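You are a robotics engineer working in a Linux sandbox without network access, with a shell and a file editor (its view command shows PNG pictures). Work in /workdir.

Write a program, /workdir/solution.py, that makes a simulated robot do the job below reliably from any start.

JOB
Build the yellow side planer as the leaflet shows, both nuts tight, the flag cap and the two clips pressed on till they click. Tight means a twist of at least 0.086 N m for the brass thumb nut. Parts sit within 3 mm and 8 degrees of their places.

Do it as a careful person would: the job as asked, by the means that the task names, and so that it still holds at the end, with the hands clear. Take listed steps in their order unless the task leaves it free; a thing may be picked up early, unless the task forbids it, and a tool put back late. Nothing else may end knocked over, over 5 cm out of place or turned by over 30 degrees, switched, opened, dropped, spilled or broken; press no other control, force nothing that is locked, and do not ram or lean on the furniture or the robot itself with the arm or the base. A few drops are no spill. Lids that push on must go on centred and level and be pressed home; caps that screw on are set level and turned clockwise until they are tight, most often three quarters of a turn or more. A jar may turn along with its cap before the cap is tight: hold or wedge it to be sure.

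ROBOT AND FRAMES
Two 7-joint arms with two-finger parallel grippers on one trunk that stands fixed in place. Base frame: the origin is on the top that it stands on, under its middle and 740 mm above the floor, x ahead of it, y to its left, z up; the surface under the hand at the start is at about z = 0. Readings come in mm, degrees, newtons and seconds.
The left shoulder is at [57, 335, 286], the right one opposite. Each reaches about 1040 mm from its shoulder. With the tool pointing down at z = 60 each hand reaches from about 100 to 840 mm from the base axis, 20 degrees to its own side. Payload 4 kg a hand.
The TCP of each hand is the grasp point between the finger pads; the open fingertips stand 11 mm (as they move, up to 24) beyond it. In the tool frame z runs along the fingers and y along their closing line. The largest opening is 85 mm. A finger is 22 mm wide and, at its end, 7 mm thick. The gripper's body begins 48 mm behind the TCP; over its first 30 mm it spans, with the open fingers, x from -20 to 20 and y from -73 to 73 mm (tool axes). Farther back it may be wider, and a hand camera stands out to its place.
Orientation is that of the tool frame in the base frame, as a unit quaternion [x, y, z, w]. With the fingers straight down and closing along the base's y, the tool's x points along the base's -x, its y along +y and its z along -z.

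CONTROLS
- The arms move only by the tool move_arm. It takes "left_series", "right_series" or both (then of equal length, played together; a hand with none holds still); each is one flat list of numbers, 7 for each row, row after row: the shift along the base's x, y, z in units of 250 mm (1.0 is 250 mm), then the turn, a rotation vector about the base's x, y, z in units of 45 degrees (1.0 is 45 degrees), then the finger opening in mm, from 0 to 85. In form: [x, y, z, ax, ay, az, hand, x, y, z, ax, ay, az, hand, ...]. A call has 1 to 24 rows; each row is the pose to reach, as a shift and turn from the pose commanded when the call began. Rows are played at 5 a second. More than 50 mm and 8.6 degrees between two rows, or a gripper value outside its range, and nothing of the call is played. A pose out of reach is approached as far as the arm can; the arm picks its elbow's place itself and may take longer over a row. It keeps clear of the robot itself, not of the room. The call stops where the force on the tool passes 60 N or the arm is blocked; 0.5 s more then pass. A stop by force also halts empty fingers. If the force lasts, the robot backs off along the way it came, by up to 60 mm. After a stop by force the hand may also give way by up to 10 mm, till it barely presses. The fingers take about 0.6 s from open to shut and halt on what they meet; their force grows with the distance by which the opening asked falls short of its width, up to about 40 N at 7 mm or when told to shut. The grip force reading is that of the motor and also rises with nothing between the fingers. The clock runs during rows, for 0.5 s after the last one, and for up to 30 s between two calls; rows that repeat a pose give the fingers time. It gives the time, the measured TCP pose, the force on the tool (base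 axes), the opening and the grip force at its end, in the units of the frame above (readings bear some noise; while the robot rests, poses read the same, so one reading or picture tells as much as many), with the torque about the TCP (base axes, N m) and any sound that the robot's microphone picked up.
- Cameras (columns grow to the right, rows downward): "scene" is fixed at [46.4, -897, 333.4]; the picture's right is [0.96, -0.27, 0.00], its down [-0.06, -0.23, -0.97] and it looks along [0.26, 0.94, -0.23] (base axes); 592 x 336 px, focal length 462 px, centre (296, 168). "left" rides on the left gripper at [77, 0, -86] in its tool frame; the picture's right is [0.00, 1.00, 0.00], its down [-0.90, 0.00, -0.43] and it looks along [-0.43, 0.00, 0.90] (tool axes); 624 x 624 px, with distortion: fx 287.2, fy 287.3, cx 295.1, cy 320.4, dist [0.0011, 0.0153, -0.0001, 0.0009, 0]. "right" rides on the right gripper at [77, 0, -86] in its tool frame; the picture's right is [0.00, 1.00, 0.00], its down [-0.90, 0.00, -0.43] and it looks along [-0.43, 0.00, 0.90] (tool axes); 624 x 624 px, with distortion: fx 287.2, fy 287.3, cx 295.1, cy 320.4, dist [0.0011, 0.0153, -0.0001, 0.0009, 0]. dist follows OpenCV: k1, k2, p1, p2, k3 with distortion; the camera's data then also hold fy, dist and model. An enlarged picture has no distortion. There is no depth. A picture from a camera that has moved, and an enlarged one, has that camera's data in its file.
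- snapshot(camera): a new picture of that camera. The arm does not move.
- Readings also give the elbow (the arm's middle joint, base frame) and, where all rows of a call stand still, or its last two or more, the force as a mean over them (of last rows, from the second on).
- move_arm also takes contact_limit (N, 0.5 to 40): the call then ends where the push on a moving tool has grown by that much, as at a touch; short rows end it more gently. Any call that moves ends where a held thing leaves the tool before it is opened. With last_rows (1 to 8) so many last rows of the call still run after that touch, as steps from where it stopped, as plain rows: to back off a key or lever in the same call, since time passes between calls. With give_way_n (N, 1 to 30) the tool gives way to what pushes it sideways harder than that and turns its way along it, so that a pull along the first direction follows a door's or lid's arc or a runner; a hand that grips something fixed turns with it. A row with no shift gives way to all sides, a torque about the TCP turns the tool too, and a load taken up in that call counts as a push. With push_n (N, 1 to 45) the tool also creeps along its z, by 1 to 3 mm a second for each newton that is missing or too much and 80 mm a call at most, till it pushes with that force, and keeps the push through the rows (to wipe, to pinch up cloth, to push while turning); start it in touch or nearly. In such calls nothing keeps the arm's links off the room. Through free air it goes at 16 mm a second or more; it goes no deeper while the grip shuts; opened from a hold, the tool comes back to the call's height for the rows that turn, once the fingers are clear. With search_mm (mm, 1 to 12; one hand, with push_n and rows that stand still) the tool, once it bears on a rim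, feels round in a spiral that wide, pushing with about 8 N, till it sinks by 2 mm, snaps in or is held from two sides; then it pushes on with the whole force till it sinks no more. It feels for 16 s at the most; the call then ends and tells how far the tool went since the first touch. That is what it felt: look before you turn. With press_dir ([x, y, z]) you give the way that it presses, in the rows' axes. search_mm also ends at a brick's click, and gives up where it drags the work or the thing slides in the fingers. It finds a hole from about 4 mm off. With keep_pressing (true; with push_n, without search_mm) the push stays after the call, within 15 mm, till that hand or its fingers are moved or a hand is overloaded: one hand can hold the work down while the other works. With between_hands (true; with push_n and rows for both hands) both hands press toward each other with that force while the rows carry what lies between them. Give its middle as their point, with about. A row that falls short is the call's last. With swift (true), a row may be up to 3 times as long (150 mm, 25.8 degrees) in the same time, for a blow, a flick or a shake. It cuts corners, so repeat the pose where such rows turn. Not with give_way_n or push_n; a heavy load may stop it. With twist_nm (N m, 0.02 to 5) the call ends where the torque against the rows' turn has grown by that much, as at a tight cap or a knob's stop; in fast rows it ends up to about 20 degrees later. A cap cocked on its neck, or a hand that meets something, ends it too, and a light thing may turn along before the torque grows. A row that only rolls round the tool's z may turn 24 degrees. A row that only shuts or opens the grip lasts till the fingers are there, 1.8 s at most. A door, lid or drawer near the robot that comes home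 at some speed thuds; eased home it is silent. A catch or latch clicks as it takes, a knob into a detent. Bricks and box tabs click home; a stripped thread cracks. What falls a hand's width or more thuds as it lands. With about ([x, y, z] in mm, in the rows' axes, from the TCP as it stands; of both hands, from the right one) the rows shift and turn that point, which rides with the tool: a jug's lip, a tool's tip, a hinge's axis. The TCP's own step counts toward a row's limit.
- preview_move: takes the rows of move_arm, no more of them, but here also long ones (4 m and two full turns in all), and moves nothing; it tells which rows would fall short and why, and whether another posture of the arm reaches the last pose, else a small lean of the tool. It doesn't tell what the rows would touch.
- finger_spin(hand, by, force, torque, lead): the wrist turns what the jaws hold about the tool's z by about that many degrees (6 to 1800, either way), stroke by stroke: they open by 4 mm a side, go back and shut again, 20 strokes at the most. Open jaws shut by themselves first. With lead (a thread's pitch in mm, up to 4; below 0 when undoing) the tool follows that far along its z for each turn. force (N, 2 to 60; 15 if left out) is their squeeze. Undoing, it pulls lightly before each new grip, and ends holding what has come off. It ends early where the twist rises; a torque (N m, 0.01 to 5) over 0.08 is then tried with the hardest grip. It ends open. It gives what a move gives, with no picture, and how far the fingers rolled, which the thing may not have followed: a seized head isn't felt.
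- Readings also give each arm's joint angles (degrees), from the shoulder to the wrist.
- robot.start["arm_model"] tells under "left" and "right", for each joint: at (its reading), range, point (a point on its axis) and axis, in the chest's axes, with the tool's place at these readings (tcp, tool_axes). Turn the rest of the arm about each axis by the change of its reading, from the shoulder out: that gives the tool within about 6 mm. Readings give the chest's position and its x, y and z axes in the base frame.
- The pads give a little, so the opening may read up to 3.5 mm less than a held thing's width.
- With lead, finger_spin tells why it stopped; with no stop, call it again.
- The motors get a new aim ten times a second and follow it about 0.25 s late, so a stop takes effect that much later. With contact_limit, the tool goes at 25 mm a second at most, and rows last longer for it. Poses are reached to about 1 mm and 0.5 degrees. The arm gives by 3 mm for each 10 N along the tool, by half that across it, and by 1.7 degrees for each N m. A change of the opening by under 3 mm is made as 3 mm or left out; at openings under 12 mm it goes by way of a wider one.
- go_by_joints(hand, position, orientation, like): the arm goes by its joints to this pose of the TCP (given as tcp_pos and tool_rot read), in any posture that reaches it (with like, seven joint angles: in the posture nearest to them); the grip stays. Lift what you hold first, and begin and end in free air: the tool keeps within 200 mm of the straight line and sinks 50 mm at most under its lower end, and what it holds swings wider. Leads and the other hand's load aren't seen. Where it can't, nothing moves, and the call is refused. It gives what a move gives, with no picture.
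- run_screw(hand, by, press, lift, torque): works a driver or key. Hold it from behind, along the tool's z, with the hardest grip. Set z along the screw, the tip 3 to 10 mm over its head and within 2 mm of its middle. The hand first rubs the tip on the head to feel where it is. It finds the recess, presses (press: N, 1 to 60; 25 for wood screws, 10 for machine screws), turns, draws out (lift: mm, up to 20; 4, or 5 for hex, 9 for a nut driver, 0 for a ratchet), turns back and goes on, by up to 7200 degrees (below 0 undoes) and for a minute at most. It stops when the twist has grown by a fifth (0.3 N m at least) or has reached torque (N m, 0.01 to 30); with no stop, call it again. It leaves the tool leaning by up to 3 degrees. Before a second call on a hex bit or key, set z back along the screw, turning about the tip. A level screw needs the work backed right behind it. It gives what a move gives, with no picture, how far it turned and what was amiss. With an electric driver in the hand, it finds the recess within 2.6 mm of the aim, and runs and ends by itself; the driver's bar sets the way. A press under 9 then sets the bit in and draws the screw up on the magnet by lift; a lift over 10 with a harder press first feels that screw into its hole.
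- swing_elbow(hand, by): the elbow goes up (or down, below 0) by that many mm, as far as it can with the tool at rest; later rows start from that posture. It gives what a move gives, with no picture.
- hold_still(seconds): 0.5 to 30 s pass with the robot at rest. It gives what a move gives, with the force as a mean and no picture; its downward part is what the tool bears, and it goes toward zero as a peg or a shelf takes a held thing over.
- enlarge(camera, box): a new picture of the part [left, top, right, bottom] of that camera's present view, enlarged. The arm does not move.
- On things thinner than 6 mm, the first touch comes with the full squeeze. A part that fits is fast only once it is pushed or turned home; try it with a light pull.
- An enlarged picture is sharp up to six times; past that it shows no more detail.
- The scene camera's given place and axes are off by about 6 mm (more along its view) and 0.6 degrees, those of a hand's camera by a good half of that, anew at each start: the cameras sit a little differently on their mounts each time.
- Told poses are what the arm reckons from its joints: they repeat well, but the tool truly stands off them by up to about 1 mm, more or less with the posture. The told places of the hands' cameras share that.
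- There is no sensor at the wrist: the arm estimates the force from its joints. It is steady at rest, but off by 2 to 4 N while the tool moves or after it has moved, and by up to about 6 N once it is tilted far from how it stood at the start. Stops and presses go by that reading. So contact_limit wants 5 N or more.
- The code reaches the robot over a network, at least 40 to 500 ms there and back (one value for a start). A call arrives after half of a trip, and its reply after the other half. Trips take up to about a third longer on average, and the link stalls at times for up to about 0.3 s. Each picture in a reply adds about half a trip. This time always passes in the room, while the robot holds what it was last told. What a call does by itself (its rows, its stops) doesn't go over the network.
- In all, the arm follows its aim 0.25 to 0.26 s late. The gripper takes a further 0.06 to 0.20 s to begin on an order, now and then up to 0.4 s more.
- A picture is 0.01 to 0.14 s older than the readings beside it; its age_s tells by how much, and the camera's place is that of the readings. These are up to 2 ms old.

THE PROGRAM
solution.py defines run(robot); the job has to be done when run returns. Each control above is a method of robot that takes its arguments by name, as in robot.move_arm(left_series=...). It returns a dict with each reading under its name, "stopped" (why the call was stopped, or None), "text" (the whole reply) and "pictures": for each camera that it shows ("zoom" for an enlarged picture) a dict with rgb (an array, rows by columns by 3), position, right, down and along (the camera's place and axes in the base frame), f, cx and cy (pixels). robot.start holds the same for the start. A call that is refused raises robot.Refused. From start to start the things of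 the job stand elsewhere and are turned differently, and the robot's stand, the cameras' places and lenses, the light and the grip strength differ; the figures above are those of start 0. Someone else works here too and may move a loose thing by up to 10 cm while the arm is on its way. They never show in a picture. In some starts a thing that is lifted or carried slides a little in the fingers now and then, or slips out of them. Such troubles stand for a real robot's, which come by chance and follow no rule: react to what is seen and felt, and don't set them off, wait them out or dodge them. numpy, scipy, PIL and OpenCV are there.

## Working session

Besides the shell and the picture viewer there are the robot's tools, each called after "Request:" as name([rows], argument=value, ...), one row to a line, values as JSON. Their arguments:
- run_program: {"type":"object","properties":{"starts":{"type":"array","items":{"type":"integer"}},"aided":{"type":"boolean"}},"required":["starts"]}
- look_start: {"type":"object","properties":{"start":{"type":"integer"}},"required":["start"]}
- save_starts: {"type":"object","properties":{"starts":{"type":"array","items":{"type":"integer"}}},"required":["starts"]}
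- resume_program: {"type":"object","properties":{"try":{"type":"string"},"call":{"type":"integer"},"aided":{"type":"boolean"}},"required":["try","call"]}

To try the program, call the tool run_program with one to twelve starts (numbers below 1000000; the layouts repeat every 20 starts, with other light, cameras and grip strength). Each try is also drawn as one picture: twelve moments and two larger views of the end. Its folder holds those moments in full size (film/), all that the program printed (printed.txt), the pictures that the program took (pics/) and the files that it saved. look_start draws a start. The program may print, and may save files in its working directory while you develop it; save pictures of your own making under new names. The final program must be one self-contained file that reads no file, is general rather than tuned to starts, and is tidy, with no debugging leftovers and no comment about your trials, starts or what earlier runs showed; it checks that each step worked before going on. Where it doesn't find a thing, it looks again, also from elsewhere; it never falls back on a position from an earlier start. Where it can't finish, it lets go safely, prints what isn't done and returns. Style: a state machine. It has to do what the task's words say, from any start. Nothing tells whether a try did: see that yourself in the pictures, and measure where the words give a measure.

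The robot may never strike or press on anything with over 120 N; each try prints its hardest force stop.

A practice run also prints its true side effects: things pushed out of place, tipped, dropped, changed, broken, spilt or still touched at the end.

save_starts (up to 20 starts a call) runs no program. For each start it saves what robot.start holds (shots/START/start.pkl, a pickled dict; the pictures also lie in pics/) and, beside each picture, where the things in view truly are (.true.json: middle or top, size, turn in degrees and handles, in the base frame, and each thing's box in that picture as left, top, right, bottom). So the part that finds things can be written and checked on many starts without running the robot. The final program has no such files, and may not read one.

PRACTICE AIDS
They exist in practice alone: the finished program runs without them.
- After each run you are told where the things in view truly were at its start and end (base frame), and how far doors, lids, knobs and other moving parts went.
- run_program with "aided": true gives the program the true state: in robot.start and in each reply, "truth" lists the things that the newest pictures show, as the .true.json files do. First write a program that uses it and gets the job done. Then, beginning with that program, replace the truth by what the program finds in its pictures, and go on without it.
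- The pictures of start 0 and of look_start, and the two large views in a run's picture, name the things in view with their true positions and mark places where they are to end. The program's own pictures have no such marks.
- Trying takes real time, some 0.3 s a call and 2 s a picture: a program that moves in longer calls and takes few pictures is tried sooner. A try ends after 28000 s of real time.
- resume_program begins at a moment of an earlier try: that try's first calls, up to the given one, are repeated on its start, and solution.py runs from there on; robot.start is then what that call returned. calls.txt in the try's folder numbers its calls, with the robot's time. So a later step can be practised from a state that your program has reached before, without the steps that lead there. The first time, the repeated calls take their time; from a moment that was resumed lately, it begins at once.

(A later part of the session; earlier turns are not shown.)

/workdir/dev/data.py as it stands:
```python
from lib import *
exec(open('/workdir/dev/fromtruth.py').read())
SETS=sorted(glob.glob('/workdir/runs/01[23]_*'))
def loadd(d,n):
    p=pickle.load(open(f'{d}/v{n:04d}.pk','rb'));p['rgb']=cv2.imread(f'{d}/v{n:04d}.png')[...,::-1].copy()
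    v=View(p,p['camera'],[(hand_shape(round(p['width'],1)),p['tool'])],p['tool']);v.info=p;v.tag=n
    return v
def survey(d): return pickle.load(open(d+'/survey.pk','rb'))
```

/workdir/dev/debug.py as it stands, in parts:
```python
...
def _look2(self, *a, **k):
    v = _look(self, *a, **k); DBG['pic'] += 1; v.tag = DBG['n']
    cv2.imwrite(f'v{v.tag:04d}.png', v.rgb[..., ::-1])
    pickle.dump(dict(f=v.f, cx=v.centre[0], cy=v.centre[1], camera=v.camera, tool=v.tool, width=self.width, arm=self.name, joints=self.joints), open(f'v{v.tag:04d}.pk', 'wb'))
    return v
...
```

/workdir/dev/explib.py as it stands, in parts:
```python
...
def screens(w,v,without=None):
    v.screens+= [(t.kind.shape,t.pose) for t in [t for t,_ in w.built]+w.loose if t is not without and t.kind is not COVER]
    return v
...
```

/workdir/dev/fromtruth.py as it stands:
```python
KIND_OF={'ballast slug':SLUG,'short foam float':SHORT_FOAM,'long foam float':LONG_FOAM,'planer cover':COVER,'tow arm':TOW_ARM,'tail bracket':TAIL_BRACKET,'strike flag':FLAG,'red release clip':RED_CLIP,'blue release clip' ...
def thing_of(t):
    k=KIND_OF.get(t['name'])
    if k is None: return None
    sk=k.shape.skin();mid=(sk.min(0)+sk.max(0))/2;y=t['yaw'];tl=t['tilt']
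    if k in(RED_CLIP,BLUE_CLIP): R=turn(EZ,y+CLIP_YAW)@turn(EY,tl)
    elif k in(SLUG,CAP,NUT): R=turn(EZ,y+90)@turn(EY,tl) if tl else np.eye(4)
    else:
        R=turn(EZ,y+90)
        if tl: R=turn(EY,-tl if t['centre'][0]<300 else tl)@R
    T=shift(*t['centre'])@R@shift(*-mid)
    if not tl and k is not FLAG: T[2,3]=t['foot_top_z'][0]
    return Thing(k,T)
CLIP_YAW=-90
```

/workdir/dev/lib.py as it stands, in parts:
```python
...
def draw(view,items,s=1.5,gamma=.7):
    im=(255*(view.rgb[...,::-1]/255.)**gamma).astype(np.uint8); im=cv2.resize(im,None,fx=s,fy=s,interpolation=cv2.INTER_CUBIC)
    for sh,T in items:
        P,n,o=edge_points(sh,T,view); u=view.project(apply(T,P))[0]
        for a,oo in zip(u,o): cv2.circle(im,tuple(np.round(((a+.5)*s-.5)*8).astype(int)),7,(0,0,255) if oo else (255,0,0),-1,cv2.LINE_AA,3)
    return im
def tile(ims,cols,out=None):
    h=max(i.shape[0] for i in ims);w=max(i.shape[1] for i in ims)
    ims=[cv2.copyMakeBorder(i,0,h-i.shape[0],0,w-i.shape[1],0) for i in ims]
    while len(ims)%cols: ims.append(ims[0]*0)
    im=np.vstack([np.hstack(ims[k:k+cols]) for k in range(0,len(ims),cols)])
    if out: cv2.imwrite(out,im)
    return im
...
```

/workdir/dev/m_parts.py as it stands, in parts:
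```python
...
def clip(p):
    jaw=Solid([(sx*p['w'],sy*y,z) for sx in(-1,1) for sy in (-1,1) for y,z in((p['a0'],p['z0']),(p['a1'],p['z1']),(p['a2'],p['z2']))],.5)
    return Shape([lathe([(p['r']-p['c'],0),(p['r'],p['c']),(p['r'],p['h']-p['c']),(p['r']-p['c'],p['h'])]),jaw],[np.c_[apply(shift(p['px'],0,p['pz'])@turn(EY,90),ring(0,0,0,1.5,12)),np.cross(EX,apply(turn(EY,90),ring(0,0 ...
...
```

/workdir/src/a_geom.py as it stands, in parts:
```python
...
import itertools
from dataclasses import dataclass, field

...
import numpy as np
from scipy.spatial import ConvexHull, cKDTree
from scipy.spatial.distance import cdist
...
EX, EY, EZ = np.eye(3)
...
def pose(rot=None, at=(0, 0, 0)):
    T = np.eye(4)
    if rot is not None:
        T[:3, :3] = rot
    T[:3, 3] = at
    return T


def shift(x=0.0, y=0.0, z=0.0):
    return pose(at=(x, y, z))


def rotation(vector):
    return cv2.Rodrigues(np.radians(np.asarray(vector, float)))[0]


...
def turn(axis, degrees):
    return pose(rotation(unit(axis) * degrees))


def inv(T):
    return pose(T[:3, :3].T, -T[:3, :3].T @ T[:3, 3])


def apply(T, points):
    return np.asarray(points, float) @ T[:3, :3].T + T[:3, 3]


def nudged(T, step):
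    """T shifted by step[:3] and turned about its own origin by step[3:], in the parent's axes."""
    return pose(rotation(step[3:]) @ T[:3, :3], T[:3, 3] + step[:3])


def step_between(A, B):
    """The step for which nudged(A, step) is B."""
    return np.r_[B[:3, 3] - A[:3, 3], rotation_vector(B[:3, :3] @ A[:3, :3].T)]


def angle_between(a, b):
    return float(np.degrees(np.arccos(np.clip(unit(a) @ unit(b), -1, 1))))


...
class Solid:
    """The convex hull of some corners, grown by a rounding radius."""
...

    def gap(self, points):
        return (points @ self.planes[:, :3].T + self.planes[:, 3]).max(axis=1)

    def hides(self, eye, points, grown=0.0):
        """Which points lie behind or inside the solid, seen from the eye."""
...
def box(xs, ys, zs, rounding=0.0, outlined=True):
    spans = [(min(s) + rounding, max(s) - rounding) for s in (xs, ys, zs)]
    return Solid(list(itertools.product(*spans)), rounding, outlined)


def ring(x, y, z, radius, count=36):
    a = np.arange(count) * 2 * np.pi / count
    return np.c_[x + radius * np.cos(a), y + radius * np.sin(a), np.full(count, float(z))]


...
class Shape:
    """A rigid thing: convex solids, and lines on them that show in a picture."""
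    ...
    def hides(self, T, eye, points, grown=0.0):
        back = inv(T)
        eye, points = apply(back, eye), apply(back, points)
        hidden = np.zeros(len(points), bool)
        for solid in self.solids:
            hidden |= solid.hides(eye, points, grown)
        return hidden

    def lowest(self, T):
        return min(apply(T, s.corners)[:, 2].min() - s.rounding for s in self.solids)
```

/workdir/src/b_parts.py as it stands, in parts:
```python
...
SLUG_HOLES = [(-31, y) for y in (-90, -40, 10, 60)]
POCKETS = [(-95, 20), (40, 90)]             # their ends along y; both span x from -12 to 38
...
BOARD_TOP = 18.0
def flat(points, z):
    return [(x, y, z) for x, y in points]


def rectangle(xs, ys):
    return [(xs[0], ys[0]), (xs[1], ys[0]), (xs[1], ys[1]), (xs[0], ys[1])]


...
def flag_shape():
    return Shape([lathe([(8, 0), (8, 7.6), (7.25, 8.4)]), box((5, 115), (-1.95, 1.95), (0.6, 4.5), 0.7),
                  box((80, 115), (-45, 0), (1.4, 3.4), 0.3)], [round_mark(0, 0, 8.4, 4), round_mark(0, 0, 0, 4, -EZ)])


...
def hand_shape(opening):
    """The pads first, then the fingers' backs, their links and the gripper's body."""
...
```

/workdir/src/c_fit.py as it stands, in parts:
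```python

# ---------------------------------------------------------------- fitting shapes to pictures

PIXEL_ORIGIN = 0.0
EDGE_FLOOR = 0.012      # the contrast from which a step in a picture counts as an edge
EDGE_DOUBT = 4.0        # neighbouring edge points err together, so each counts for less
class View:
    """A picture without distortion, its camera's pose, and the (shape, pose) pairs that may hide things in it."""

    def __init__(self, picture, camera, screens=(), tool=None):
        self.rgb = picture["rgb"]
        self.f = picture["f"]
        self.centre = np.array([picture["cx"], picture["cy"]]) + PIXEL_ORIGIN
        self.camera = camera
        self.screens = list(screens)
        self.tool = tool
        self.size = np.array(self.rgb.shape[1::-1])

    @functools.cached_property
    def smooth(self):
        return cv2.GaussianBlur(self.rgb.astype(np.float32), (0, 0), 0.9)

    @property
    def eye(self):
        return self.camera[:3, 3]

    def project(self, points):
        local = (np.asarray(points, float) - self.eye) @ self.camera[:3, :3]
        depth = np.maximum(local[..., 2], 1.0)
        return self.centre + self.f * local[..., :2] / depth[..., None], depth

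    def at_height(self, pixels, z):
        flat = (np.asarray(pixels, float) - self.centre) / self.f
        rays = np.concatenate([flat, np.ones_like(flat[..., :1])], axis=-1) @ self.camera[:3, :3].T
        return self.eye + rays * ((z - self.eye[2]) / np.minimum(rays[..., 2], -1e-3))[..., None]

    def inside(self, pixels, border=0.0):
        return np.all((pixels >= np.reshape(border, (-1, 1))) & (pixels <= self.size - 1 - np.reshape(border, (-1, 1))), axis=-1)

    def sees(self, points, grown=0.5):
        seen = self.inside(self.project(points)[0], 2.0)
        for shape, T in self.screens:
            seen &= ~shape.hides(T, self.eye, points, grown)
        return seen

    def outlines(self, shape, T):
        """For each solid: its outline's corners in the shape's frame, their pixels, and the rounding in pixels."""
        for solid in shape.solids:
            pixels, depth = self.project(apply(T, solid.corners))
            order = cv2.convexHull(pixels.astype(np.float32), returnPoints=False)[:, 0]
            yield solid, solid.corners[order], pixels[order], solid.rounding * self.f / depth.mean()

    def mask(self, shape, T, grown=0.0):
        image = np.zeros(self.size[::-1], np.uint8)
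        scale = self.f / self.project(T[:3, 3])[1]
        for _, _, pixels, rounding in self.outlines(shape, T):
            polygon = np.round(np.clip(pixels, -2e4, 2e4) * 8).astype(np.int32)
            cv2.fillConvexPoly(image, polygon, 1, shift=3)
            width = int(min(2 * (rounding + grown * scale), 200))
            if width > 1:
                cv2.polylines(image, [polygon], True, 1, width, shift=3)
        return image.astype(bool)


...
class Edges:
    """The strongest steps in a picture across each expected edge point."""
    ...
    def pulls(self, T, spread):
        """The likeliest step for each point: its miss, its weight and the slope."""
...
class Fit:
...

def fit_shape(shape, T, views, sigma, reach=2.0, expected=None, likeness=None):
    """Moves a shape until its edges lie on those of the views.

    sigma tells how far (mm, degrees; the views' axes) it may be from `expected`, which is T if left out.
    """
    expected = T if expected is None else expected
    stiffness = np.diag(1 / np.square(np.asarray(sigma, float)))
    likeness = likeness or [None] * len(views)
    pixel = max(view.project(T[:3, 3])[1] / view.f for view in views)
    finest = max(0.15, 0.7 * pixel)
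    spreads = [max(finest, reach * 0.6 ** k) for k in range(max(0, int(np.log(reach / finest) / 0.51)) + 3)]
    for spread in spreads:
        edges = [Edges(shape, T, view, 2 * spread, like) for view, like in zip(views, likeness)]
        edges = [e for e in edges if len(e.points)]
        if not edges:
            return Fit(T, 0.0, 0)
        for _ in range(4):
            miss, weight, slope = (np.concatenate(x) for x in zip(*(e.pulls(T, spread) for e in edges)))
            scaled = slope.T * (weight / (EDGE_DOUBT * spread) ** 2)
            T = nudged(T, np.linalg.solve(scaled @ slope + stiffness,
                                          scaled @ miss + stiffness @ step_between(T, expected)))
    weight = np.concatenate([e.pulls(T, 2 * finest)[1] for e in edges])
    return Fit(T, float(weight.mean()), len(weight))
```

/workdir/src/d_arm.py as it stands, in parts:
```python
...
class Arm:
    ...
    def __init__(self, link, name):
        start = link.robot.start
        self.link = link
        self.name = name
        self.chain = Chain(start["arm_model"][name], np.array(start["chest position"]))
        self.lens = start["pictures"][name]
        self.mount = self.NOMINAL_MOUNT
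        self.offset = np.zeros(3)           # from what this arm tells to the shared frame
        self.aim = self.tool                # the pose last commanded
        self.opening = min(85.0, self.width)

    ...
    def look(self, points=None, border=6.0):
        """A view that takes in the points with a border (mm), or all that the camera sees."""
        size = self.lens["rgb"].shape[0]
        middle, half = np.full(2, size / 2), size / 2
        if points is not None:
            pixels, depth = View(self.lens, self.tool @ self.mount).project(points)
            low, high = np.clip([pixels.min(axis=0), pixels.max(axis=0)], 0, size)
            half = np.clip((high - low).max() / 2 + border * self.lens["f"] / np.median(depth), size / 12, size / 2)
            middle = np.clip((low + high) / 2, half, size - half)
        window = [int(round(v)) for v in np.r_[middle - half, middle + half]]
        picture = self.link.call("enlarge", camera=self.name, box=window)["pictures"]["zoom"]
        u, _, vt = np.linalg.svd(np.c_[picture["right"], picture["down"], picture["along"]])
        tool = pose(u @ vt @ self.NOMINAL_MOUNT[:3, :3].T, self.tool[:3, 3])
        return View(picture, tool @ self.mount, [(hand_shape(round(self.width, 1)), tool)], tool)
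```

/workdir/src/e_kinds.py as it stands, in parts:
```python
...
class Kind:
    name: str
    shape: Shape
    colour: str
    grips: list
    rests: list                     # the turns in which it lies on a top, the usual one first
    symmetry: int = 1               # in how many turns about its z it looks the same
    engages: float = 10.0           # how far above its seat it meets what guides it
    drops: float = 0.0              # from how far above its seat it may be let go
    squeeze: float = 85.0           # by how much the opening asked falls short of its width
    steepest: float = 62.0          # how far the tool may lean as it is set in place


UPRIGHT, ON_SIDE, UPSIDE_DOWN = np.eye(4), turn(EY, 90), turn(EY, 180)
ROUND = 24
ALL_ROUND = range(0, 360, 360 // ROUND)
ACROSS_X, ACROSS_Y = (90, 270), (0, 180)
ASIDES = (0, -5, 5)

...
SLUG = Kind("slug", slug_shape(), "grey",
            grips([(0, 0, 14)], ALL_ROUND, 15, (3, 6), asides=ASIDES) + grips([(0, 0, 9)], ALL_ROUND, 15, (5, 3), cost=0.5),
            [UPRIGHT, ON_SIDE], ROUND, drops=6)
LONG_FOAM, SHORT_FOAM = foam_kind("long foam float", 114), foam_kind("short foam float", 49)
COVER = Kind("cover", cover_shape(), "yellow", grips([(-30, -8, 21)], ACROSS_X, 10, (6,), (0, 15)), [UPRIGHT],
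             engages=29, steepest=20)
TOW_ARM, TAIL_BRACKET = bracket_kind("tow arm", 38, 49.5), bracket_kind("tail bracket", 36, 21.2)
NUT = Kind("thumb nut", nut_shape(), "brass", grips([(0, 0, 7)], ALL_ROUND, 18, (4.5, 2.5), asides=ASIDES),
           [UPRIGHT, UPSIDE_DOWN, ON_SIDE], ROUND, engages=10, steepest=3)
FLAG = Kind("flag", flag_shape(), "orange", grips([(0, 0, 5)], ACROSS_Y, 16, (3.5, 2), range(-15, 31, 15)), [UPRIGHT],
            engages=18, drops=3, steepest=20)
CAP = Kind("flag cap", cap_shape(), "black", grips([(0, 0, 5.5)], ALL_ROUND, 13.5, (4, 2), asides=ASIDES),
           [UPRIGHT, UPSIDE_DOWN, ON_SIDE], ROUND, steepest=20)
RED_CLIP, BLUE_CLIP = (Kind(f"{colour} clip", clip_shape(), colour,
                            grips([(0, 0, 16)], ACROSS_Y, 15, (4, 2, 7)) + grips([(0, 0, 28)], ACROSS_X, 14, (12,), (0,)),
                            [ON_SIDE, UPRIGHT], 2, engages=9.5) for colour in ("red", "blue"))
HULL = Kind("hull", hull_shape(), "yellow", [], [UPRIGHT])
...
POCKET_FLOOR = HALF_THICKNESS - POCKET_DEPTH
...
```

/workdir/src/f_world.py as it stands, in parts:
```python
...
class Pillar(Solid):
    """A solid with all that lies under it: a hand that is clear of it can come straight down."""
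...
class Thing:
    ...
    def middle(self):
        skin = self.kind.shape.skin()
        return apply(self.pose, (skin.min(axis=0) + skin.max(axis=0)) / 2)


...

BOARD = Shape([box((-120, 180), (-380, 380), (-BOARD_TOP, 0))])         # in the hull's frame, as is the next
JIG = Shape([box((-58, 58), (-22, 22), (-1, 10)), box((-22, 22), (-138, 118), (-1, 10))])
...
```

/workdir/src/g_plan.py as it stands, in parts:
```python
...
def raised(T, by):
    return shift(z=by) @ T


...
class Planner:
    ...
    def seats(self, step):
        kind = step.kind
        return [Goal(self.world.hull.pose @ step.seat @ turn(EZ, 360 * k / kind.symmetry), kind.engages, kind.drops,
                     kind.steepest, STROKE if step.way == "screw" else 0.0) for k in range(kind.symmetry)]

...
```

```bash
cd /workdir && python3 - <<'E'
import re
p='src/a_geom.py';s=open(p).read()
s=s.replace("from dataclasses import dataclass, field","from dataclasses import dataclass").replace("ConvexHull, cKDTree","ConvexHull")
s=s.replace('''    def gap(self, points):
        return np.min([s.gap(points) for s in self.solids], axis=0)
''','''    @functools.cached_property
    def middle(self):
        return (self.skin().min(axis=0) + self.skin().max(axis=0)) / 2

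    @functools.cached_property
    def size(self):
        return float(np.ptp(self.skin(), axis=0).max())

    def gap(self, points):
        return np.min([s.gap(points) for s in self.solids], axis=0)
''')
open(p,'w').write(s)

p='src/c_fit.py';s=open(p).read()
s=s.replace('''# ---------------------------------------------------------------- fitting shapes to pictures

PIXEL_ORIGIN = 0.0
''','''# ---------------------------------------------------------------- pictures, and fitting shapes to them

TONES = {       # logarithms of brightness, red over green and blue over green, against the board's wood; and their spreads
    "wood": ((-0.1, 0.01, 0.0), (0.25, 0.04, 0.05)),
    "rim": ((-0.3, -0.15, 0.1), (0.3, 0.09, 0.05)),
    "mat": ((-0.45, -0.32, 0.2), (0.3, 0.04, 0.04)),
    "teal": ((-0.7, -0.62, 0.47), (0.4, 0.1, 0.09)),
    "white": ((0.35, -0.15, 0.27), (0.2, 0.04, 0.04)),
    "grey": ((-0.45, -0.16, 0.29), (0.25, 0.05, 0.05)),
    "black": ((-1.1, -0.13, 0.26), (0.3, 0.07, 0.08)),
    "yellow": ((-0.3, 0.01, -1.18), (0.25, 0.05, 0.18)),
    "brass": ((-0.3, 0.08, -0.58), (0.45, 0.12, 0.17)),
    "orange": ((-0.42, 0.63, -0.5), (0.25, 0.08, 0.1)),
    "red": ((-0.65, 0.82, 0.2), (0.45, 0.28, 0.1)),
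    "blue": ((-0.45, -0.46, 0.72), (0.45, 0.16, 0.15))}
SHADES = {"white": "grey", "grey": "black", "black": "grey", "brass": "yellow", "blue": "teal"}   # what a colour may pass for
USUAL_WOOD = np.array([4.9, 0.24, -0.38])
''')
s=s.replace('''    def __init__(self, picture, camera, screens=(), tool=None):
        self.rgb = picture["rgb"]
        self.f = picture["f"]
        self.centre = np.array([picture["cx"], picture["cy"]]) + PIXEL_ORIGIN
        self.camera = camera
        self.screens = list(screens)
        self.tool = tool
        self.size = np.array(self.rgb.shape[1::-1])

    @functools.cached_property
    def smooth(self):
        return cv2.GaussianBlur(self.rgb.astype(np.float32), (0, 0), 0.9)
''','''    def __init__(self, picture, camera, screens=(), tool=None, wood=USUAL_WOOD):
        self.picture = picture
        self.f = picture["f"]
        self.centre = np.array([picture["cx"], picture["cy"]])
        self.size = np.array(picture["rgb"].shape[1::-1])
        self.camera = camera
        self.screens = list(screens)
        self.tool = tool
        self.wood = wood

    def shrunk(self, scale):
        size = np.round(self.size * min(scale, 1.0)).astype(int)
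        cx, cy = (self.centre + 0.5) * size / self.size - 0.5
        rgb = cv2.resize(self.picture["rgb"], size, interpolation=cv2.INTER_AREA)
        return View(dict(rgb=rgb, f=self.f * size[0] / self.size[0], cx=cx, cy=cy), self.camera, self.screens, self.tool, self.wood)

    @functools.cached_property
    def smooth(self):
        return cv2.GaussianBlur(self.picture["rgb"].astype(np.float32), (0, 0), 0.9)

    @functools.cached_property
    def tones(self):
        logs = np.log(self.smooth + 4)
        return np.dstack([logs.mean(axis=2), logs[..., 0] - logs[..., 1], logs[..., 2] - logs[..., 1]])

    @functools.cached_property
    def colours(self):
        """For each colour, how likely each pixel is to be of it."""
        odds = {}
        for colour, (mean, spread) in TONES.items():
            away = np.square((self.tones - np.float32(self.wood + mean)) / np.float32(spread)) @ np.ones(3, np.float32)
            odds[colour] = (1 + away / 8) ** -5.5 / float(np.prod(spread))
        total = sum(odds.values())
        return {colour: odds[colour] / total for colour in TONES}

    def likeness(self, colour):
        return self.colours[colour] + (0.7 * self.colours[SHADES[colour]] if colour in SHADES else 0.0)
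''')
s=s.replace('''    def inside(self, pixels, border=0.0):
        return np.all((pixels >= np.reshape(border, (-1, 1))) & (pixels <= self.size - 1 - np.reshape(border, (-1, 1))), axis=-1)

    def sees(self, points, grown=0.5):
        seen = self.inside(self.project(points)[0], 2.0)
        for shape, T in self.screens:
            seen &= ~shape.hides(T, self.eye, points, grown)
        return seen
''','''    def pixel_size(self, point):
        return float(self.project(point)[1] / self.f)

    def sees(self, points):
        pixels = self.project(points)[0]
        seen = np.all((pixels >= 2) & (pixels <= self.size - 3), axis=1)
        for shape, T in self.screens:
            seen &= ~shape.hides(T, self.eye, points, 0.5)
        return seen
''')
s=s.replace('''        scale = self.f / self.project(T[:3, 3])[1]
        for _, _, pixels, rounding in self.outlines(shape, T):
            polygon = np.round(np.clip(pixels, -2e4, 2e4) * 8).astype(np.int32)
            cv2.fillConvexPoly(image, polygon, 1, shift=3)
            width = int(min(2 * (rounding + grown * scale), 200))
''','''        for solid, corners, pixels, rounding in self.outlines(shape, T):
            polygon = np.round(np.clip(pixels, -2e4, 2e4) * 8).astype(np.int32)
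            cv2.fillConvexPoly(image, polygon, 1, shift=3)
            width = int(min(2 * (rounding + grown / self.pixel_size(apply(T, corners.mean(axis=0)))), 200))
''').replace("for solid, corners, pixels, rounding in self.outlines(shape, T):\n            polygon","for _, corners, pixels, rounding in self.outlines(shape, T):\n            polygon")
s=s.replace('''def fit_shape(shape, T, views, sigma, reach=2.0, expected=None, likeness=None):
    """Moves a shape until its edges lie on those of the views.

    sigma tells how far (mm, degrees; the views' axes) it may be from `expected`, which is T if left out.
    """
    expected = T if expected is None else expected
    stiffness = np.diag(1 / np.square(np.asarray(sigma, float)))
    likeness = likeness or [None] * len(views)
    pixel = max(view.project(T[:3, 3])[1] / view.f for view in views)
    finest = max(0.15, 0.7 * pixel)
    spreads = [max(finest, reach * 0.6 ** k) for k in range(max(0, int(np.log(reach / finest) / 0.51)) + 3)]
    for spread in spreads:
        edges = [Edges(shape, T, view, 2 * spread, like) for view, like in zip(views, likeness)]
        edges = [e for e in edges if len(e.points)]
        if not edges:
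            return Fit(T, 0.0, 0)
        for _ in range(4):
            miss, weight, slope = (np.concatenate(x) for x in zip(*(e.pulls(T, spread) for e in edges)))
            scaled = slope.T * (weight / (EDGE_DOUBT * spread) ** 2)
            T = nudged(T, np.linalg.solve(scaled @ slope + stiffness,
                                          scaled @ miss + stiffness @ step_between(T, expected)))
    weight = np.concatenate([e.pulls(T, 2 * finest)[1] for e in edges])
    return Fit(T, float(weight.mean()), len(weight))''','''def fit_shape(shape, expected, view, sigma, reach=2.0, likeness=None):
    """Moves a shape until its edges lie on those of the view, which it looks for within `reach` mm.

    sigma tells how far (mm, degrees; the view's axes) it may be from the expected pose.
    """
    T, stiffness = expected, np.diag(1 / np.square(np.asarray(sigma, float)))
    finest = max(0.15, 0.7 * view.pixel_size(T[:3, 3]))
    for k in range(max(0, int(np.log(reach / finest) / 0.51)) + 3):
        spread = max(finest, reach * 0.6 ** k)
        edges = Edges(shape, T, view, 2 * spread, likeness)
        if not len(edges.points):
            return Fit(T, 0.0, 0)
        for _ in range(4):
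            miss, weight, slope = edges.pulls(T, spread)
            scaled = slope.T * (weight / (EDGE_DOUBT * spread) ** 2)
            T = nudged(T, np.linalg.solve(scaled @ slope + stiffness,
                                          scaled @ miss + stiffness @ step_between(T, expected)))
    return Fit(T, float(edges.pulls(T, 2 * finest)[1].mean()), len(edges.points))''')
open(p,'w').write(s)

p='dev/lib.py';s=open(p).read()
s=s.replace("view.rgb[","view.picture['rgb'][").replace("v.rgb,","v.picture['rgb'],")
open(p,'w').write(s)
p='dev/debug.py';s=open(p).read()
s=s.replace("view.rgb[","view.picture['rgb'][").replace("v.rgb[","v.picture['rgb'][").replace("joints=self.joints)","joints=self.joints, wood=v.wood)")
open(p,'w').write(s)

p='src/e_kinds.py';s=open(p).read()
s=s.replace('''    steepest: float = 62.0          # how far the tool may lean as it is set in place
''','''    steepest: float = 62.0          # how far the tool may lean as it is set in place
    painted: Shape = None           # the part of it that has its colour
    balance: np.ndarray = None      # its centre of weight

    def __post_init__(self):
        self.painted = self.painted or self.shape
        self.balance = self.shape.skin().mean(axis=0) if self.balance is None else self.balance
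''')
s=s.replace("engages=18, drops=3, steepest=20)","engages=18, drops=3, steepest=20, painted=Shape(flag_shape().solids[2:]), balance=np.array([20, -1, 3]))")
s=s.replace("[ON_SIDE, UPRIGHT], 2, engages=9.5)","[ON_SIDE, UPRIGHT, turn(EX, 90)], 2, engages=9.5)")
open(p,'w').write(s)

p='src/f_world.py';s=open(p).read()
s=s.replace('''        skin = self.kind.shape.skin()
        return apply(self.pose, (skin.min(axis=0) + skin.max(axis=0)) / 2)
''','''        return apply(self.pose, self.kind.shape.middle)

    @property
    def skin(self):
        return apply(self.pose, self.kind.shape.skin())
''')
a=s.index("BOARD = Shape(")
s=s[:a]+'''BOARD = Shape([box((-120, 180), (-380, 380), (-BOARD_TOP, 0))])         # in the hull's frame, as are the next two
BLOCKS = Shape([box((-58, -46), (-20, 20), (-1, 9)), box((46, 58), (-20, 20), (-1, 9)), box((-20, 20), (-139, -127), (-1, 9)),
                box((-4, 4), (110, 118), (-1, 9)), box((55, 75), (-216, -186), (-1, 8)), box((59, 73), (-309, -301), (-1, 8))])
LEAFLET = Shape([Solid([(x, y, z - BOARD_TOP) for x, z in ((192, 0), (390, 272), (420, 272)) for y in (-270, 260)])])


class World:
    """The board, the hull in its jig, the parts that are on it, and the loose ones."""

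    def __init__(self, hull):
        self.board = hull
        self.bench = [Pillar(apply(hull, solid.corners)) for solid in BOARD.solids + BLOCKS.solids + LEAFLET.solids]
        self.clutter = []           # pillars for what is no part of the job
        self.loose = []
        self.seats = []             # the kinds that are built in, with their poses in the hull's frame
        self.set_hull(hull)

    def set_hull(self, T):
        self.hull = Thing(HULL, T)
        self.built = [Thing(kind, T @ seat) for kind, seat in self.seats]

    def build_in(self, kind, T):
        self.seats.append((kind, inv(self.hull.pose) @ T))
        self.built.append(Thing(kind, T))

    @contextlib.contextmanager
    def supposing(self, thing, moved):
        """The world as it would be with a loose thing moved."""
        loose = self.loose
        self.loose = [moved if t is thing else t for t in loose]
        try:
            yield
        finally:
            self.loose = loose

    def things(self, without=None):
        return [thing for thing in [self.hull] + self.built + self.loose if thing is not without]

    def pillars(self, without=None):
        return self.bench + self.clutter + [p for thing in self.things(without) for p in thing.pillars]


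class Relief:
    """The heights of all that a part can lie on, in cells of a millimetre, with some play at each edge."""

    CORNER = np.array([0, -700])
    SIZE = np.array([750, 1400])

    def __init__(self, world=None, without=None):
        heights = np.full(self.SIZE[::-1], 0 if world else BOARD_TOP, np.float32)
        tops = []
        if world:
            bearers = world.bench[:-1] + [p for t in world.things(without) for p in t.pillars]
            tops = [(p.high[2], p.high[2], p.corners) for p in bearers]
            hollows = [flat(rectangle((-12, 38), ends), 0) for ends in POCKETS] + [ring(x, y, 0, 9) for x, y in SLUG_HOLES]
            rim, floor = world.hull.pillars[0].high[2] + 0.1, world.hull.pose[2, 3] + POCKET_FLOOR
            tops += [(rim, floor, apply(world.hull.pose, hollow)) for hollow in hollows]
        for _, height, corners in sorted(tops, key=lambda top: top[0]):
            outline = cv2.convexHull(np.round((corners[:, :2] - self.CORNER) * 8).astype(np.int32))
            cv2.fillConvexPoly(heights, outline, float(height), shift=3)
        play = cv2.getStructuringElement(cv2.MORPH_ELLIPSE, (5, 5))
        self.low, self.high = cv2.erode(heights, play), cv2.dilate(heights, play)

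    def under(self, points, level):
        """The heights under the points; close to an edge, whichever is nearest to the level."""
        cells = np.clip(np.round(points[..., :2] - self.CORNER).astype(int), 0, self.SIZE - 1)
        return np.clip(level, self.low[cells[..., 1], cells[..., 0]], self.high[cells[..., 1], cells[..., 0]])

    def levels(self, point, radius):
        """The heights that take up some room around a point."""
        around = np.vstack([ring(*point, radius * share) for share in (0.1, 0.4, 0.7, 1.0)])
        heights, counts = np.unique(np.round(self.under(around, 0.0)), return_counts=True)
        return heights[np.argsort(-counts)[:3]]

    def settle(self, kind, T, level):
        """The pose in which a part comes to rest if it sinks and tips, its weight staying over the same spot."""
        centre = apply(T, kind.balance)
        skin = apply(T, kind.shape.skin(max(2.5, kind.shape.size / 40))) - centre
        rot = np.eye(3)
        for step in (8, 8, 8, 8, 4, 4, 2, 1, 0.5):
            tries = np.array([rot] + [rotation(axis) @ rot for axis in ring(0, 0, 0, step, 8)])
            points = skin @ tries.transpose(0, 2, 1)
            heights = (self.under(points + centre, level) - points[..., 2]).max(axis=1)
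            best = np.argmin(heights + 0.012 * step * (np.arange(9) > 0))
            rot = tries[best]
        return pose(rot, np.r_[centre[:2], heights[best]]) @ shift(*-centre) @ T
'''
open(p,'w').write(s)

p='src/d_arm.py';s=open(p).read()
s=s.replace('''        self.offset = np.zeros(3) ''','''        self.wood = USUAL_WOOD              # how its camera shows the board
        self.offset = np.zeros(3) ''')
s=s.replace("[(hand_shape(round(self.width, 1)), tool)], tool)","[(hand_shape(round(self.width, 1)), tool)], tool, self.wood)")
open(p,'w').write(s)
E
cat > src/h_see.py <<'E'


# ---------------------------------------------------------------- recognising parts

@dataclass(eq=False)
class Sighting:
    thing: Thing
    worth: float        # for ranking rivals
    support: float      # by the edges
    fill: float         # the share of its outline that has its colour
    seen: float         # the share of it that nothing hides

    @property
    def sure(self):
        return self.support > 0.5 and self.fill > 0.35 and self.seen > 0.6


def covered(view, screens, grown):
    image = np.zeros(view.size[::-1], bool)
    for shape, T in screens:
        image |= view.mask(shape, T, grown)
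    return image


class Silhouettes:
    """Matches the silhouettes of parts to the patches of one colour in a view."""

    def __init__(self, view, colour, size, near, reach):
        self.view = view.shrunk(view.pixel_size(near) / (size / 45))
        self.near, self.reach = near, reach
        self.gain = self.view.likeness(colour) - 0.4
        self.gain[covered(self.view, self.view.screens, 0.5)] = 0.0

    def align(self, kind, T):
        """The pose, shifted level to where its silhouette takes in most of the colour, and how much that is."""
        mask = self.view.mask(kind.painted, T)
        left, top, width, height = cv2.boundingRect(mask.astype(np.uint8))
        if not width:
            return T, -np.inf
        scores = cv2.matchTemplate(self.gain, mask[top:top + height, left:left + width].astype(np.float32), cv2.TM_CCORR)
        middle = apply(T, kind.painted.middle)
        pixels = np.dstack(np.meshgrid(np.arange(scores.shape[1]) - left, np.arange(scores.shape[0]) - top))
        pixels = pixels + self.view.project(middle)[0]
        scores[np.linalg.norm(pixels - self.view.project(self.near)[0], axis=2) > self.reach / self.view.pixel_size(self.near)] = -np.inf
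        best = np.unravel_index(scores.argmax(), scores.shape)
        return shift(*self.view.at_height(pixels[best], middle[2]) - middle) @ T, float(scores[best])

    def laid(self, kind, T, level):
        """The pose with that turn in which the part lies on the level and shows at the point that is searched around."""
        T = raised(T, level - kind.shape.lowest(T))
        middle = apply(T, kind.painted.middle)
        return shift(*self.view.at_height(self.view.project(self.near)[0], middle[2]) - middle) @ T


def recognise(view, kinds, near, reach, relief, guesses=()):
    """The part of those kinds (all of one colour) that best explains the view within reach of a point, or None.

    Parts are tried lying on the relief in every way, and at the poses of the guesses.
    """
    colour, size = kinds[0].colour, max(kind.painted.size for kind in kinds)
    silhouettes = Silhouettes(view, colour, size, near, reach)
    levels = relief.levels(near, reach + size / 2)
    rough = []
    for kind in kinds:
        for rank, rest in enumerate(kind.rests):
            upright = abs(rest[2, 2]) > 0.5
            span = 360 / kind.symmetry if upright else 360
            for yaw in np.arange(0, span, min(15, 750 / kind.shape.size)):
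                T, gain = silhouettes.align(kind, silhouettes.laid(kind, turn(EZ, yaw) @ rest, levels[0]))
                rough.append((gain, kind, rank, T))
    rough.sort(key=lambda entry: -entry[0])
    settled = []
    for (_, kind, rank, T), level in itertools.product(varied(rough, 14), levels):
        T = silhouettes.laid(kind, T, level)
        for _ in range(2):
            T, gain = silhouettes.align(kind, relief.settle(kind, silhouettes.align(kind, T)[0], level))
        settled.append((gain, kind, rank, T))
    settled.sort(key=lambda entry: -entry[0])
    rivals = [(kind, T, 0.03 * rank, True) for _, kind, rank, T in varied(settled, 8)]
    rivals += [(guess.kind, guess.pose, 0.0, False) for guess in guesses]
    most = max(settled[0][0], 1.0)
    sightings = []
    for kind, T, oddness, lying in rivals:
        askew = min(angle_between(T[2, :3], rest[2, :3]) for rest in kind.rests) > 4 or not lying
        spin = 0.01 if kind.symmetry == ROUND and abs(T[2, 2]) > 0.99 else 8.0
        play = 1 + kind.shape.size / 25
        sigma = (2 * play, 2 * play) + ((1.5, 4.0, 4.0) if askew else (0.4, 0.5, 0.5)) + (spin,)
        fit = fit_shape(kind.shape, T, view, sigma, play, view.likeness(colour) if kind.painted is kind.shape else None)
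        mask = silhouettes.view.mask(kind.painted, fit.pose)
        if lying:
            rested = relief.settle(kind, fit.pose, kind.shape.lowest(fit.pose))
            oddness += 0.015 * min(20.0, np.linalg.norm(apply(rested, kind.shape.skin()) - apply(fit.pose, kind.shape.skin()), axis=1).mean())
        thing, gains = Thing(kind, fit.pose), silhouettes.gain[mask]
        sightings.append(Sighting(thing, fit.support + gains.sum() / most - oddness, fit.support,
                                  float(gains.sum() / max(1, np.count_nonzero(gains))) + 0.4, float(view.sees(thing.skin).mean())))
    sightings.sort(key=lambda sighting: -sighting.worth)
    return sightings


def varied(entries, count):
    """The first of some (gain, kind, rest, pose) entries, leaving out those that are much like an earlier one."""
    kept = []
    for entry in entries:
        _, kind, rest, T = entry
        steps = [np.abs(step_between(T, other[3])) for other in kept if other[1] is kind and other[2] == rest]
        if len(kept) < count and all(step[2] > 4 or np.linalg.norm(step[3:]) > 25 for step in steps):
            kept.append(entry)
    return kept
E
cat > dev/t_rec.py <<'E'
from data import *
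import time
KINDS=[SLUG,LONG_FOAM,SHORT_FOAM,COVER,TOW_ARM,TAIL_BRACKET,NUT,FLAG,CAP,RED_CLIP,BLUE_CLIP]
def woodof(v,H): return np.median(v.tones[v.mask(BOARD,H)&~covered(v,v.screens,3)],0)
def err(a,b):
    k=a.kind;A=a.skin;B=b.skin
    return max(cdist(A[::3],B).min(1).mean(),cdist(B[::3],A).min(1).mean())
ims=[]
for d in SETS if len(sys.argv)<2 else [x for x in SETS if x[-2:] in sys.argv[1].split(',')]:
    s=survey(d);H=s['hull'];th={k:thing_of(t) for k,t in enumerate(s['truth']) if 'yaw' in t};th={k:t for k,t in th.items() if t and t.kind is not HULL}
    W={a:woodof(loadd(d,s['idx']['full',a]),H) for a in('left','right')}
    w=World(H);rel=Relief(w)
    for k,t in th.items():
        if len(sys.argv)>2 and sys.argv[2] not in t.kind.name: continue
        v=loadd(d,s['idx']['zoom',k]);v.wood=W[v.info['arm']]
        if t.kind is COVER: v.screens.append((HULL.shape,H))
        t0=time.time();near=v.at_height(v.project(apply(t.pose,t.kind.painted.middle))[0]+(8,-8),25)
        r=recognise(v,[x for x in KINDS if x.colour==t.kind.colour],near,8,rel)
        b=r[0];o=[x for x in r if x.thing.kind is not b.thing.kind or np.linalg.norm(step_between(x.thing.pose,b.thing.pose)[:3])>5]
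        e=b.thing.middle-t.middle;bad=b.thing.kind is not t.kind or np.abs(e).max()>2.5 or not b.sure or err(b.thing,t)>2.2
        print(d[-2:],f'{t.kind.name[:8]:8s}',f'{b.thing.kind.name[:8]:8s}',e.round(1),f'e{err(b.thing,t):.1f} w{b.worth:.2f} s{b.support:.2f} f{b.fill:.2f} v{b.seen:.2f} next {b.worth-o[0].worth if o else 9:.2f} {time.time()-t0:.1f}s','<<<<' if bad else '')
        if bad or len(sys.argv)>2:
            ims.append(cv2.resize(np.hstack([draw(v,[(b.thing.kind.shape,b.thing.pose)],1),cv2.cvtColor((v.likeness(t.kind.colour).clip(0,1)*255).astype('u1'),8)]),None,fx=.5,fy=.5))
if ims: tile(ims[:18],3,'v/a.png')
E
python3 dev/t_rec.py 21,24,35
```

```text
21 slug     slug     [0.1 0.4 0. ] e0.4 w1.78 s0.80 f0.67 v1.00 next 0.77 0.6s 
21 slug     slug     [-0.   0.3  0. ] e0.3 w1.79 s0.79 f0.59 v1.00 next 0.72 0.7s 
21 slug     slug     [-0.1  0.2  0. ] e0.2 w1.76 s0.76 f0.72 v1.00 next 0.75 0.6s 
21 slug     slug     [-0.8 -0.2 -0. ] e0.8 w1.71 s0.71 f0.59 v1.00 next 0.60 0.7s 
21 short fo short fo [-0.1 -0.2 -0.2] e0.3 w1.92 s0.92 f0.95 v1.00 next 1.49 0.6s 
21 long foa long foa [ 0.3  0.2 -0.4] e0.6 w1.95 s0.94 f0.99 v1.00 next 0.88 0.6s 
21 cover    cover    [-0.5  0.1 -0.2] e0.7 w1.90 s0.97 f0.77 v1.00 next 0.86 1.4s 
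21 tow arm  tow arm  [0.3 0.7 0. ] e0.7 w1.94 s0.92 f0.75 v1.00 next 0.34 0.7s 
21 tail bra tail bra [ 0.  -0.9 -0. ] e0.8 w1.94 s0.93 f0.81 v1.00 next 0.28 0.7s 
21 flag     flag     [-0.5  0.1 -1.2] e1.3 w1.83 s0.84 f0.92 v1.00 next 0.30 0.5s 
21 red clip red clip [ 0.3 -0.7  2.1] e1.6 w1.92 s0.90 f0.98 v1.00 next 0.57 0.5s 
21 blue cli blue cli [ 0.1 -0.4  0.5] e0.7 w1.77 s0.74 f0.95 v1.00 next 0.44 0.4s 
21 thumb nu thumb nu [0.  0.3 0. ] e0.3 w1.83 s0.84 f0.98 v1.00 next 0.25 0.8s 
21 thumb nu thumb nu [0.2 0.5 0. ] e0.5 w1.87 s0.87 f0.87 v1.00 next 0.21 0.6s 
21 flag cap flag cap [ 0.4 -0.7 -0. ] e0.8 w1.75 s0.85 f0.70 v1.00 next 0.30 0.4s 
24 slug     slug     [-0.8 -0.3 -0. ] e0.8 w1.76 s0.76 f0.83 v1.00 next 0.80 0.5s 
24 slug     slug     [-1.2 -0.3  0. ] e1.1 w1.75 s0.75 f0.73 v1.00 next 0.68 0.6s 
24 slug     slug     [-0.9 -0.2  0. ] e0.9 w1.75 s0.75 f0.77 v1.00 next 0.57 0.8s 
24 slug     slug     [-0.7 -0.4  0. ] e0.8 w1.72 s0.72 f0.81 v1.00 next 0.66 0.5s 
24 short fo short fo [-1.3 -0.3 -0.2] e1.2 w1.90 s0.93 f0.92 v1.00 next 1.39 0.6s 
24 long foa long foa [-1.   0.  -0.4] e1.0 w1.95 s0.94 f0.98 v1.00 next 1.04 0.5s 
24 cover    cover    [-1.3  0.3 -0.3] e1.3 w1.94 s0.97 f0.79 v1.00 next 0.32 1.4s 
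24 tow arm  tow arm  [ 0.   0.2 -0.1] e0.2 w1.89 s0.86 f0.66 v1.00 next 0.28 0.8s 
24 tail bra tail bra [ 1.1 -0.1 -0.1] e1.1 w1.89 s0.85 f0.78 v1.00 next 0.11 0.5s 
24 flag     flag     [ 0.8  0.3 -1.3] e1.6 w2.00 s0.87 f0.46 v1.00 next 0.47 0.5s 
24 red clip red clip [ 0.8 -0.8  0.5] e1.1 w1.93 s0.91 f0.95 v1.00 next 0.60 0.4s 
24 blue cli blue cli [ 1.3 -0.1 -1.4] e1.7 w1.89 s0.93 f0.95 v1.00 next 0.53 0.5s 
24 thumb nu thumb nu [-0.5  0.3  0. ] e0.6 w1.85 s0.86 f0.98 v1.00 next 0.21 0.7s 
24 thumb nu thumb nu [ 0.6 -0.4  0. ] e0.7 w1.89 s0.88 f0.79 v1.00 next 0.27 0.9s 
24 flag cap flag cap [ 0.5 -0.5 -0. ] e0.6 w1.58 s0.80 f0.52 v1.00 next 0.11 0.4s 
35 slug     slug     [ 0.9 -0.6  0.4] e1.0 w1.66 s0.69 f0.78 v1.00 next 0.00 0.5s 
35 slug     slug     [-0.6 -0.5 -0. ] e0.8 w1.71 s0.71 f0.60 v1.00 next 0.62 0.6s 
35 slug     slug     [ 0.6 -0.9 -0. ] e1.0 w1.67 s0.70 f0.64 v1.00 next 0.61 0.5s 
35 slug     slug     [ 0.1 -0.3  0. ] e0.3 w1.77 s0.77 f0.66 v1.00 next 0.71 0.5s 
35 short fo short fo [ 0.4 -0.6 -0.2] e1.0 w1.92 s0.94 f0.97 v1.00 next 1.42 0.6s 
35 long foa long foa [ 0.7 -0.2 -0.9] e1.3 w1.99 s0.99 f0.99 v1.00 next 1.20 0.6s 
35 cover    cover    [-0.2 -0.6 -0.1] e0.8 w1.95 s0.96 f0.82 v1.00 next 0.84 1.4s 
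35 tow arm  tow arm  [-0.3 -2.1 -0. ] e1.3 w1.88 s0.88 f0.74 v1.00 next 0.27 0.5s 
35 tail bra tail bra [-0.7 -1.9 -0. ] e1.2 w2.01 s0.95 f0.75 v1.00 next 0.14 0.6s 
35 flag     flag     [-0.  -1.  -1.2] e1.5 w1.82 s0.83 f0.94 v1.00 next 0.30 0.5s 
35 red clip red clip [-0.3 -2.   0.8] e1.6 w1.76 s0.77 f0.96 v1.00 next 0.57 0.4s 
35 blue cli blue cli [ 0.3 -0.7  0.9] e1.1 w1.85 s0.77 f0.89 v1.00 next 0.46 0.4s 
35 thumb nu thumb nu [-0.3 -2.2  0. ] e1.5 w1.74 s0.75 f0.96 v1.00 next 0.21 0.8s 
35 thumb nu thumb nu [0. 0. 0.] e0.0 w1.84 s0.85 f0.92 v1.00 next 0.16 0.6s 
35 flag cap flag cap [ 0.7 -1.1 -0.2] e1.2 w1.71 s0.78 f0.59 v1.00 next 0.22 0.4s 
```

```bash
cd /workdir && python3 dev/t_rec.py 23,25,30,32,36 | awk '{n=$0; match($0,/next [0-9.-]+/); m=substr($0,RSTART+5,RLENGTH-5); match($0,/ s[0-9.]+ f/); s=substr($0,RSTART+2,4); if (m<0.15 || s<0.7 || /<<<</) print}'
```

```text
23 long foa long foa [ 2.3  0.  -0.1] e0.9 w1.53 s0.57 f0.96 v1.00 next 0.90 0.5s 
23 red clip red clip [0.1 2.5 2.6] e2.3 w1.93 s0.94 f0.98 v1.00 next 0.51 0.5s <<<<
25 slug     slug     [ 0.4 -0.9 -0. ] e1.0 w1.62 s0.65 f0.68 v1.00 next 0.58 0.5s 
30 slug     slug     [-0.3 -0.7 -0. ] e0.7 w1.66 s0.68 f0.79 v1.00 next 0.60 0.5s 
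30 slug     slug     [-0.3 -0.9 -0. ] e0.9 w1.66 s0.69 f0.79 v1.00 next 0.15 0.8s 
30 blue cli blue cli [-0.6  0.4 -0.5] e6.0 w1.76 s0.81 f0.98 v1.00 next 0.30 0.5s <<<<
32 slug     slug     [ 1.2 -1.  -0. ] e1.4 w1.63 s0.66 f0.69 v1.00 next 0.50 0.5s 
32 thumb nu thumb nu [0.7 0.  0. ] e0.7 w1.73 s0.73 f0.85 v1.00 next 0.13 0.5s 
32 flag cap flag cap [ 0.8 -1.  -0.4] e1.5 w1.55 s0.63 f0.68 v1.00 next 0.08 0.4s 
36 tow arm  tow arm  [ 1.  -0.3 -0. ] e1.0 w1.93 s0.94 f0.75 v1.00 next 0.09 0.7s 
36 flag cap flag cap [ 0.7 -0.4  0. ] e0.7 w1.46 s0.75 f0.50 v1.00 next 0.00 0.5s 
```

View /workdir/v/a.png

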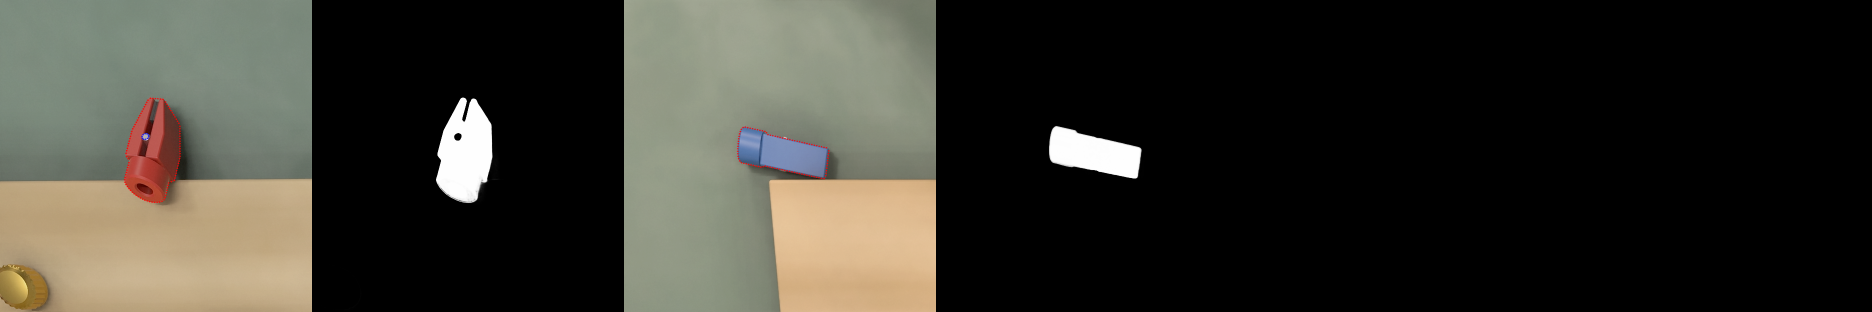

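```bash
cd /workdir && cat > dev/t_dark.py <<'E'
from data import *
def woodof(v,H): return np.median(v.tones[v.mask(BOARD,H)&~covered(v,v.screens,3)],0)
ims=[]
for d in SETS:
    s=survey(d);H=s['hull'];th={k:thing_of(t) for k,t in enumerate(s['truth']) if 'yaw' in t};th={k:t for k,t in th.items() if t and t.kind in(SLUG,CAP)}
    W={a:woodof(loadd(d,s['idx']['full',a]),H) for a in('left','right')}
    w=World(H);rel=Relief(w)
    for k,t in list(th.items())[2:]:
        v=loadd(d,s['idx']['zoom',k]);v.wood=W[v.info['arm']]
        near=v.at_height(v.project(t.middle)[0]+(8,-8),25);out=''
        for kind in(SLUG,CAP):
            b=recognise(v,[kind],near,8,rel)[0];m=v.mask(kind.shape,b.thing.pose)
            out+=f' {kind.name} s{b.support:.2f} f{b.fill:.2f} z{b.thing.pose[2,2]:.0f}'
            if kind is t.kind: br=np.median(v.tones[m],0)-v.wood;im=draw(v,[(kind.shape,b.thing.pose)],1)
        print(d[-2:],t.kind.name,br,out)
        u=v.project(t.middle)[0].astype(int);ims.append(cv2.getRectSubPix(im,(200,200),tuple(map(float,u))))
tile(ims,9,'v/a.png')
E
python3 dev/t_dark.py
```

```text
21 slug [-0.32 -0.17  0.33]  slug s0.76 f0.72 z1 flag cap s0.61 f0.65 z1
21 slug [-0.56 -0.14  0.27]  slug s0.71 f0.59 z1 flag cap s0.53 f0.61 z1
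21 flag cap [-1.04 -0.16  0.31]  slug s0.50 f0.60 z-1 flag cap s0.85 f0.76 z1
24 slug [-0.43 -0.17  0.31]  slug s0.75 f0.77 z1 flag cap s0.56 f0.68 z1
24 slug [-0.25 -0.18  0.34]  slug s0.72 f0.81 z1 flag cap s0.63 f0.67 z1
24 flag cap [-0.83 -0.11  0.3 ]  slug s0.55 f0.48 z1 flag cap s0.59 f0.70 z-0
23 slug [-0.19 -0.18  0.33]  slug s0.83 f0.68 z1 flag cap s0.55 f0.63 z1
23 slug [-0.33 -0.18  0.33]  slug s0.78 f0.74 z1 flag cap s0.59 f0.67 z1
23 flag cap [-0.78 -0.13  0.3 ]  slug s0.54 f0.52 z1 flag cap s0.58 f0.66 z-0
25 slug [-0.38 -0.15  0.3 ]  slug s0.77 f0.65 z1 flag cap s0.60 f0.62 z-0
25 slug [-0.35 -0.15  0.31]  slug s0.76 f0.63 z1 flag cap s0.62 f0.60 z-0
25 flag cap [-0.87 -0.15  0.3 ]  slug s0.62 f0.71 z1 flag cap s0.92 f0.81 z1
30 slug [-0.49 -0.16  0.31]  slug s0.74 f0.64 z1 flag cap s0.56 f0.63 z0
30 slug [-0.29 -0.17  0.32]  slug s0.69 f0.79 z1 flag cap s0.54 f0.66 z1
30 flag cap [-0.92 -0.16  0.32]  slug s0.56 f0.63 z1 flag cap s0.90 f0.82 z1
32 slug [-0.23 -0.2   0.33]  slug s0.66 f0.69 z1 flag cap s0.50 f0.64 z0
32 slug [-0.07 -0.2   0.35]  slug s0.80 f0.68 z1 flag cap s0.51 f0.56 z1
32 flag cap [-1.   -0.17  0.31]  slug s0.52 f0.55 z1 flag cap s0.79 f0.78 z1
35 slug [-0.42 -0.2   0.31]  slug s0.70 f0.64 z1 flag cap s0.56 f0.64 z-0
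35 slug [-0.47 -0.17  0.3 ]  slug s0.77 f0.66 z1 flag cap s0.62 f0.63 z-0
35 flag cap [-1.02 -0.17  0.31]  slug s0.37 f0.43 z1 flag cap s0.76 f0.74 z-0
36 slug [-0.07 -0.17  0.32]  slug s0.77 f0.61 z1 flag cap s0.59 f0.53 z1
36 slug [-0.17 -0.18  0.32]  slug s0.70 f0.65 z1 flag cap s0.50 f0.62 z-1
36 flag cap [-0.86 -0.12  0.28]  slug s0.55 f0.50 z1 flag cap s0.58 f0.69 z-0
```

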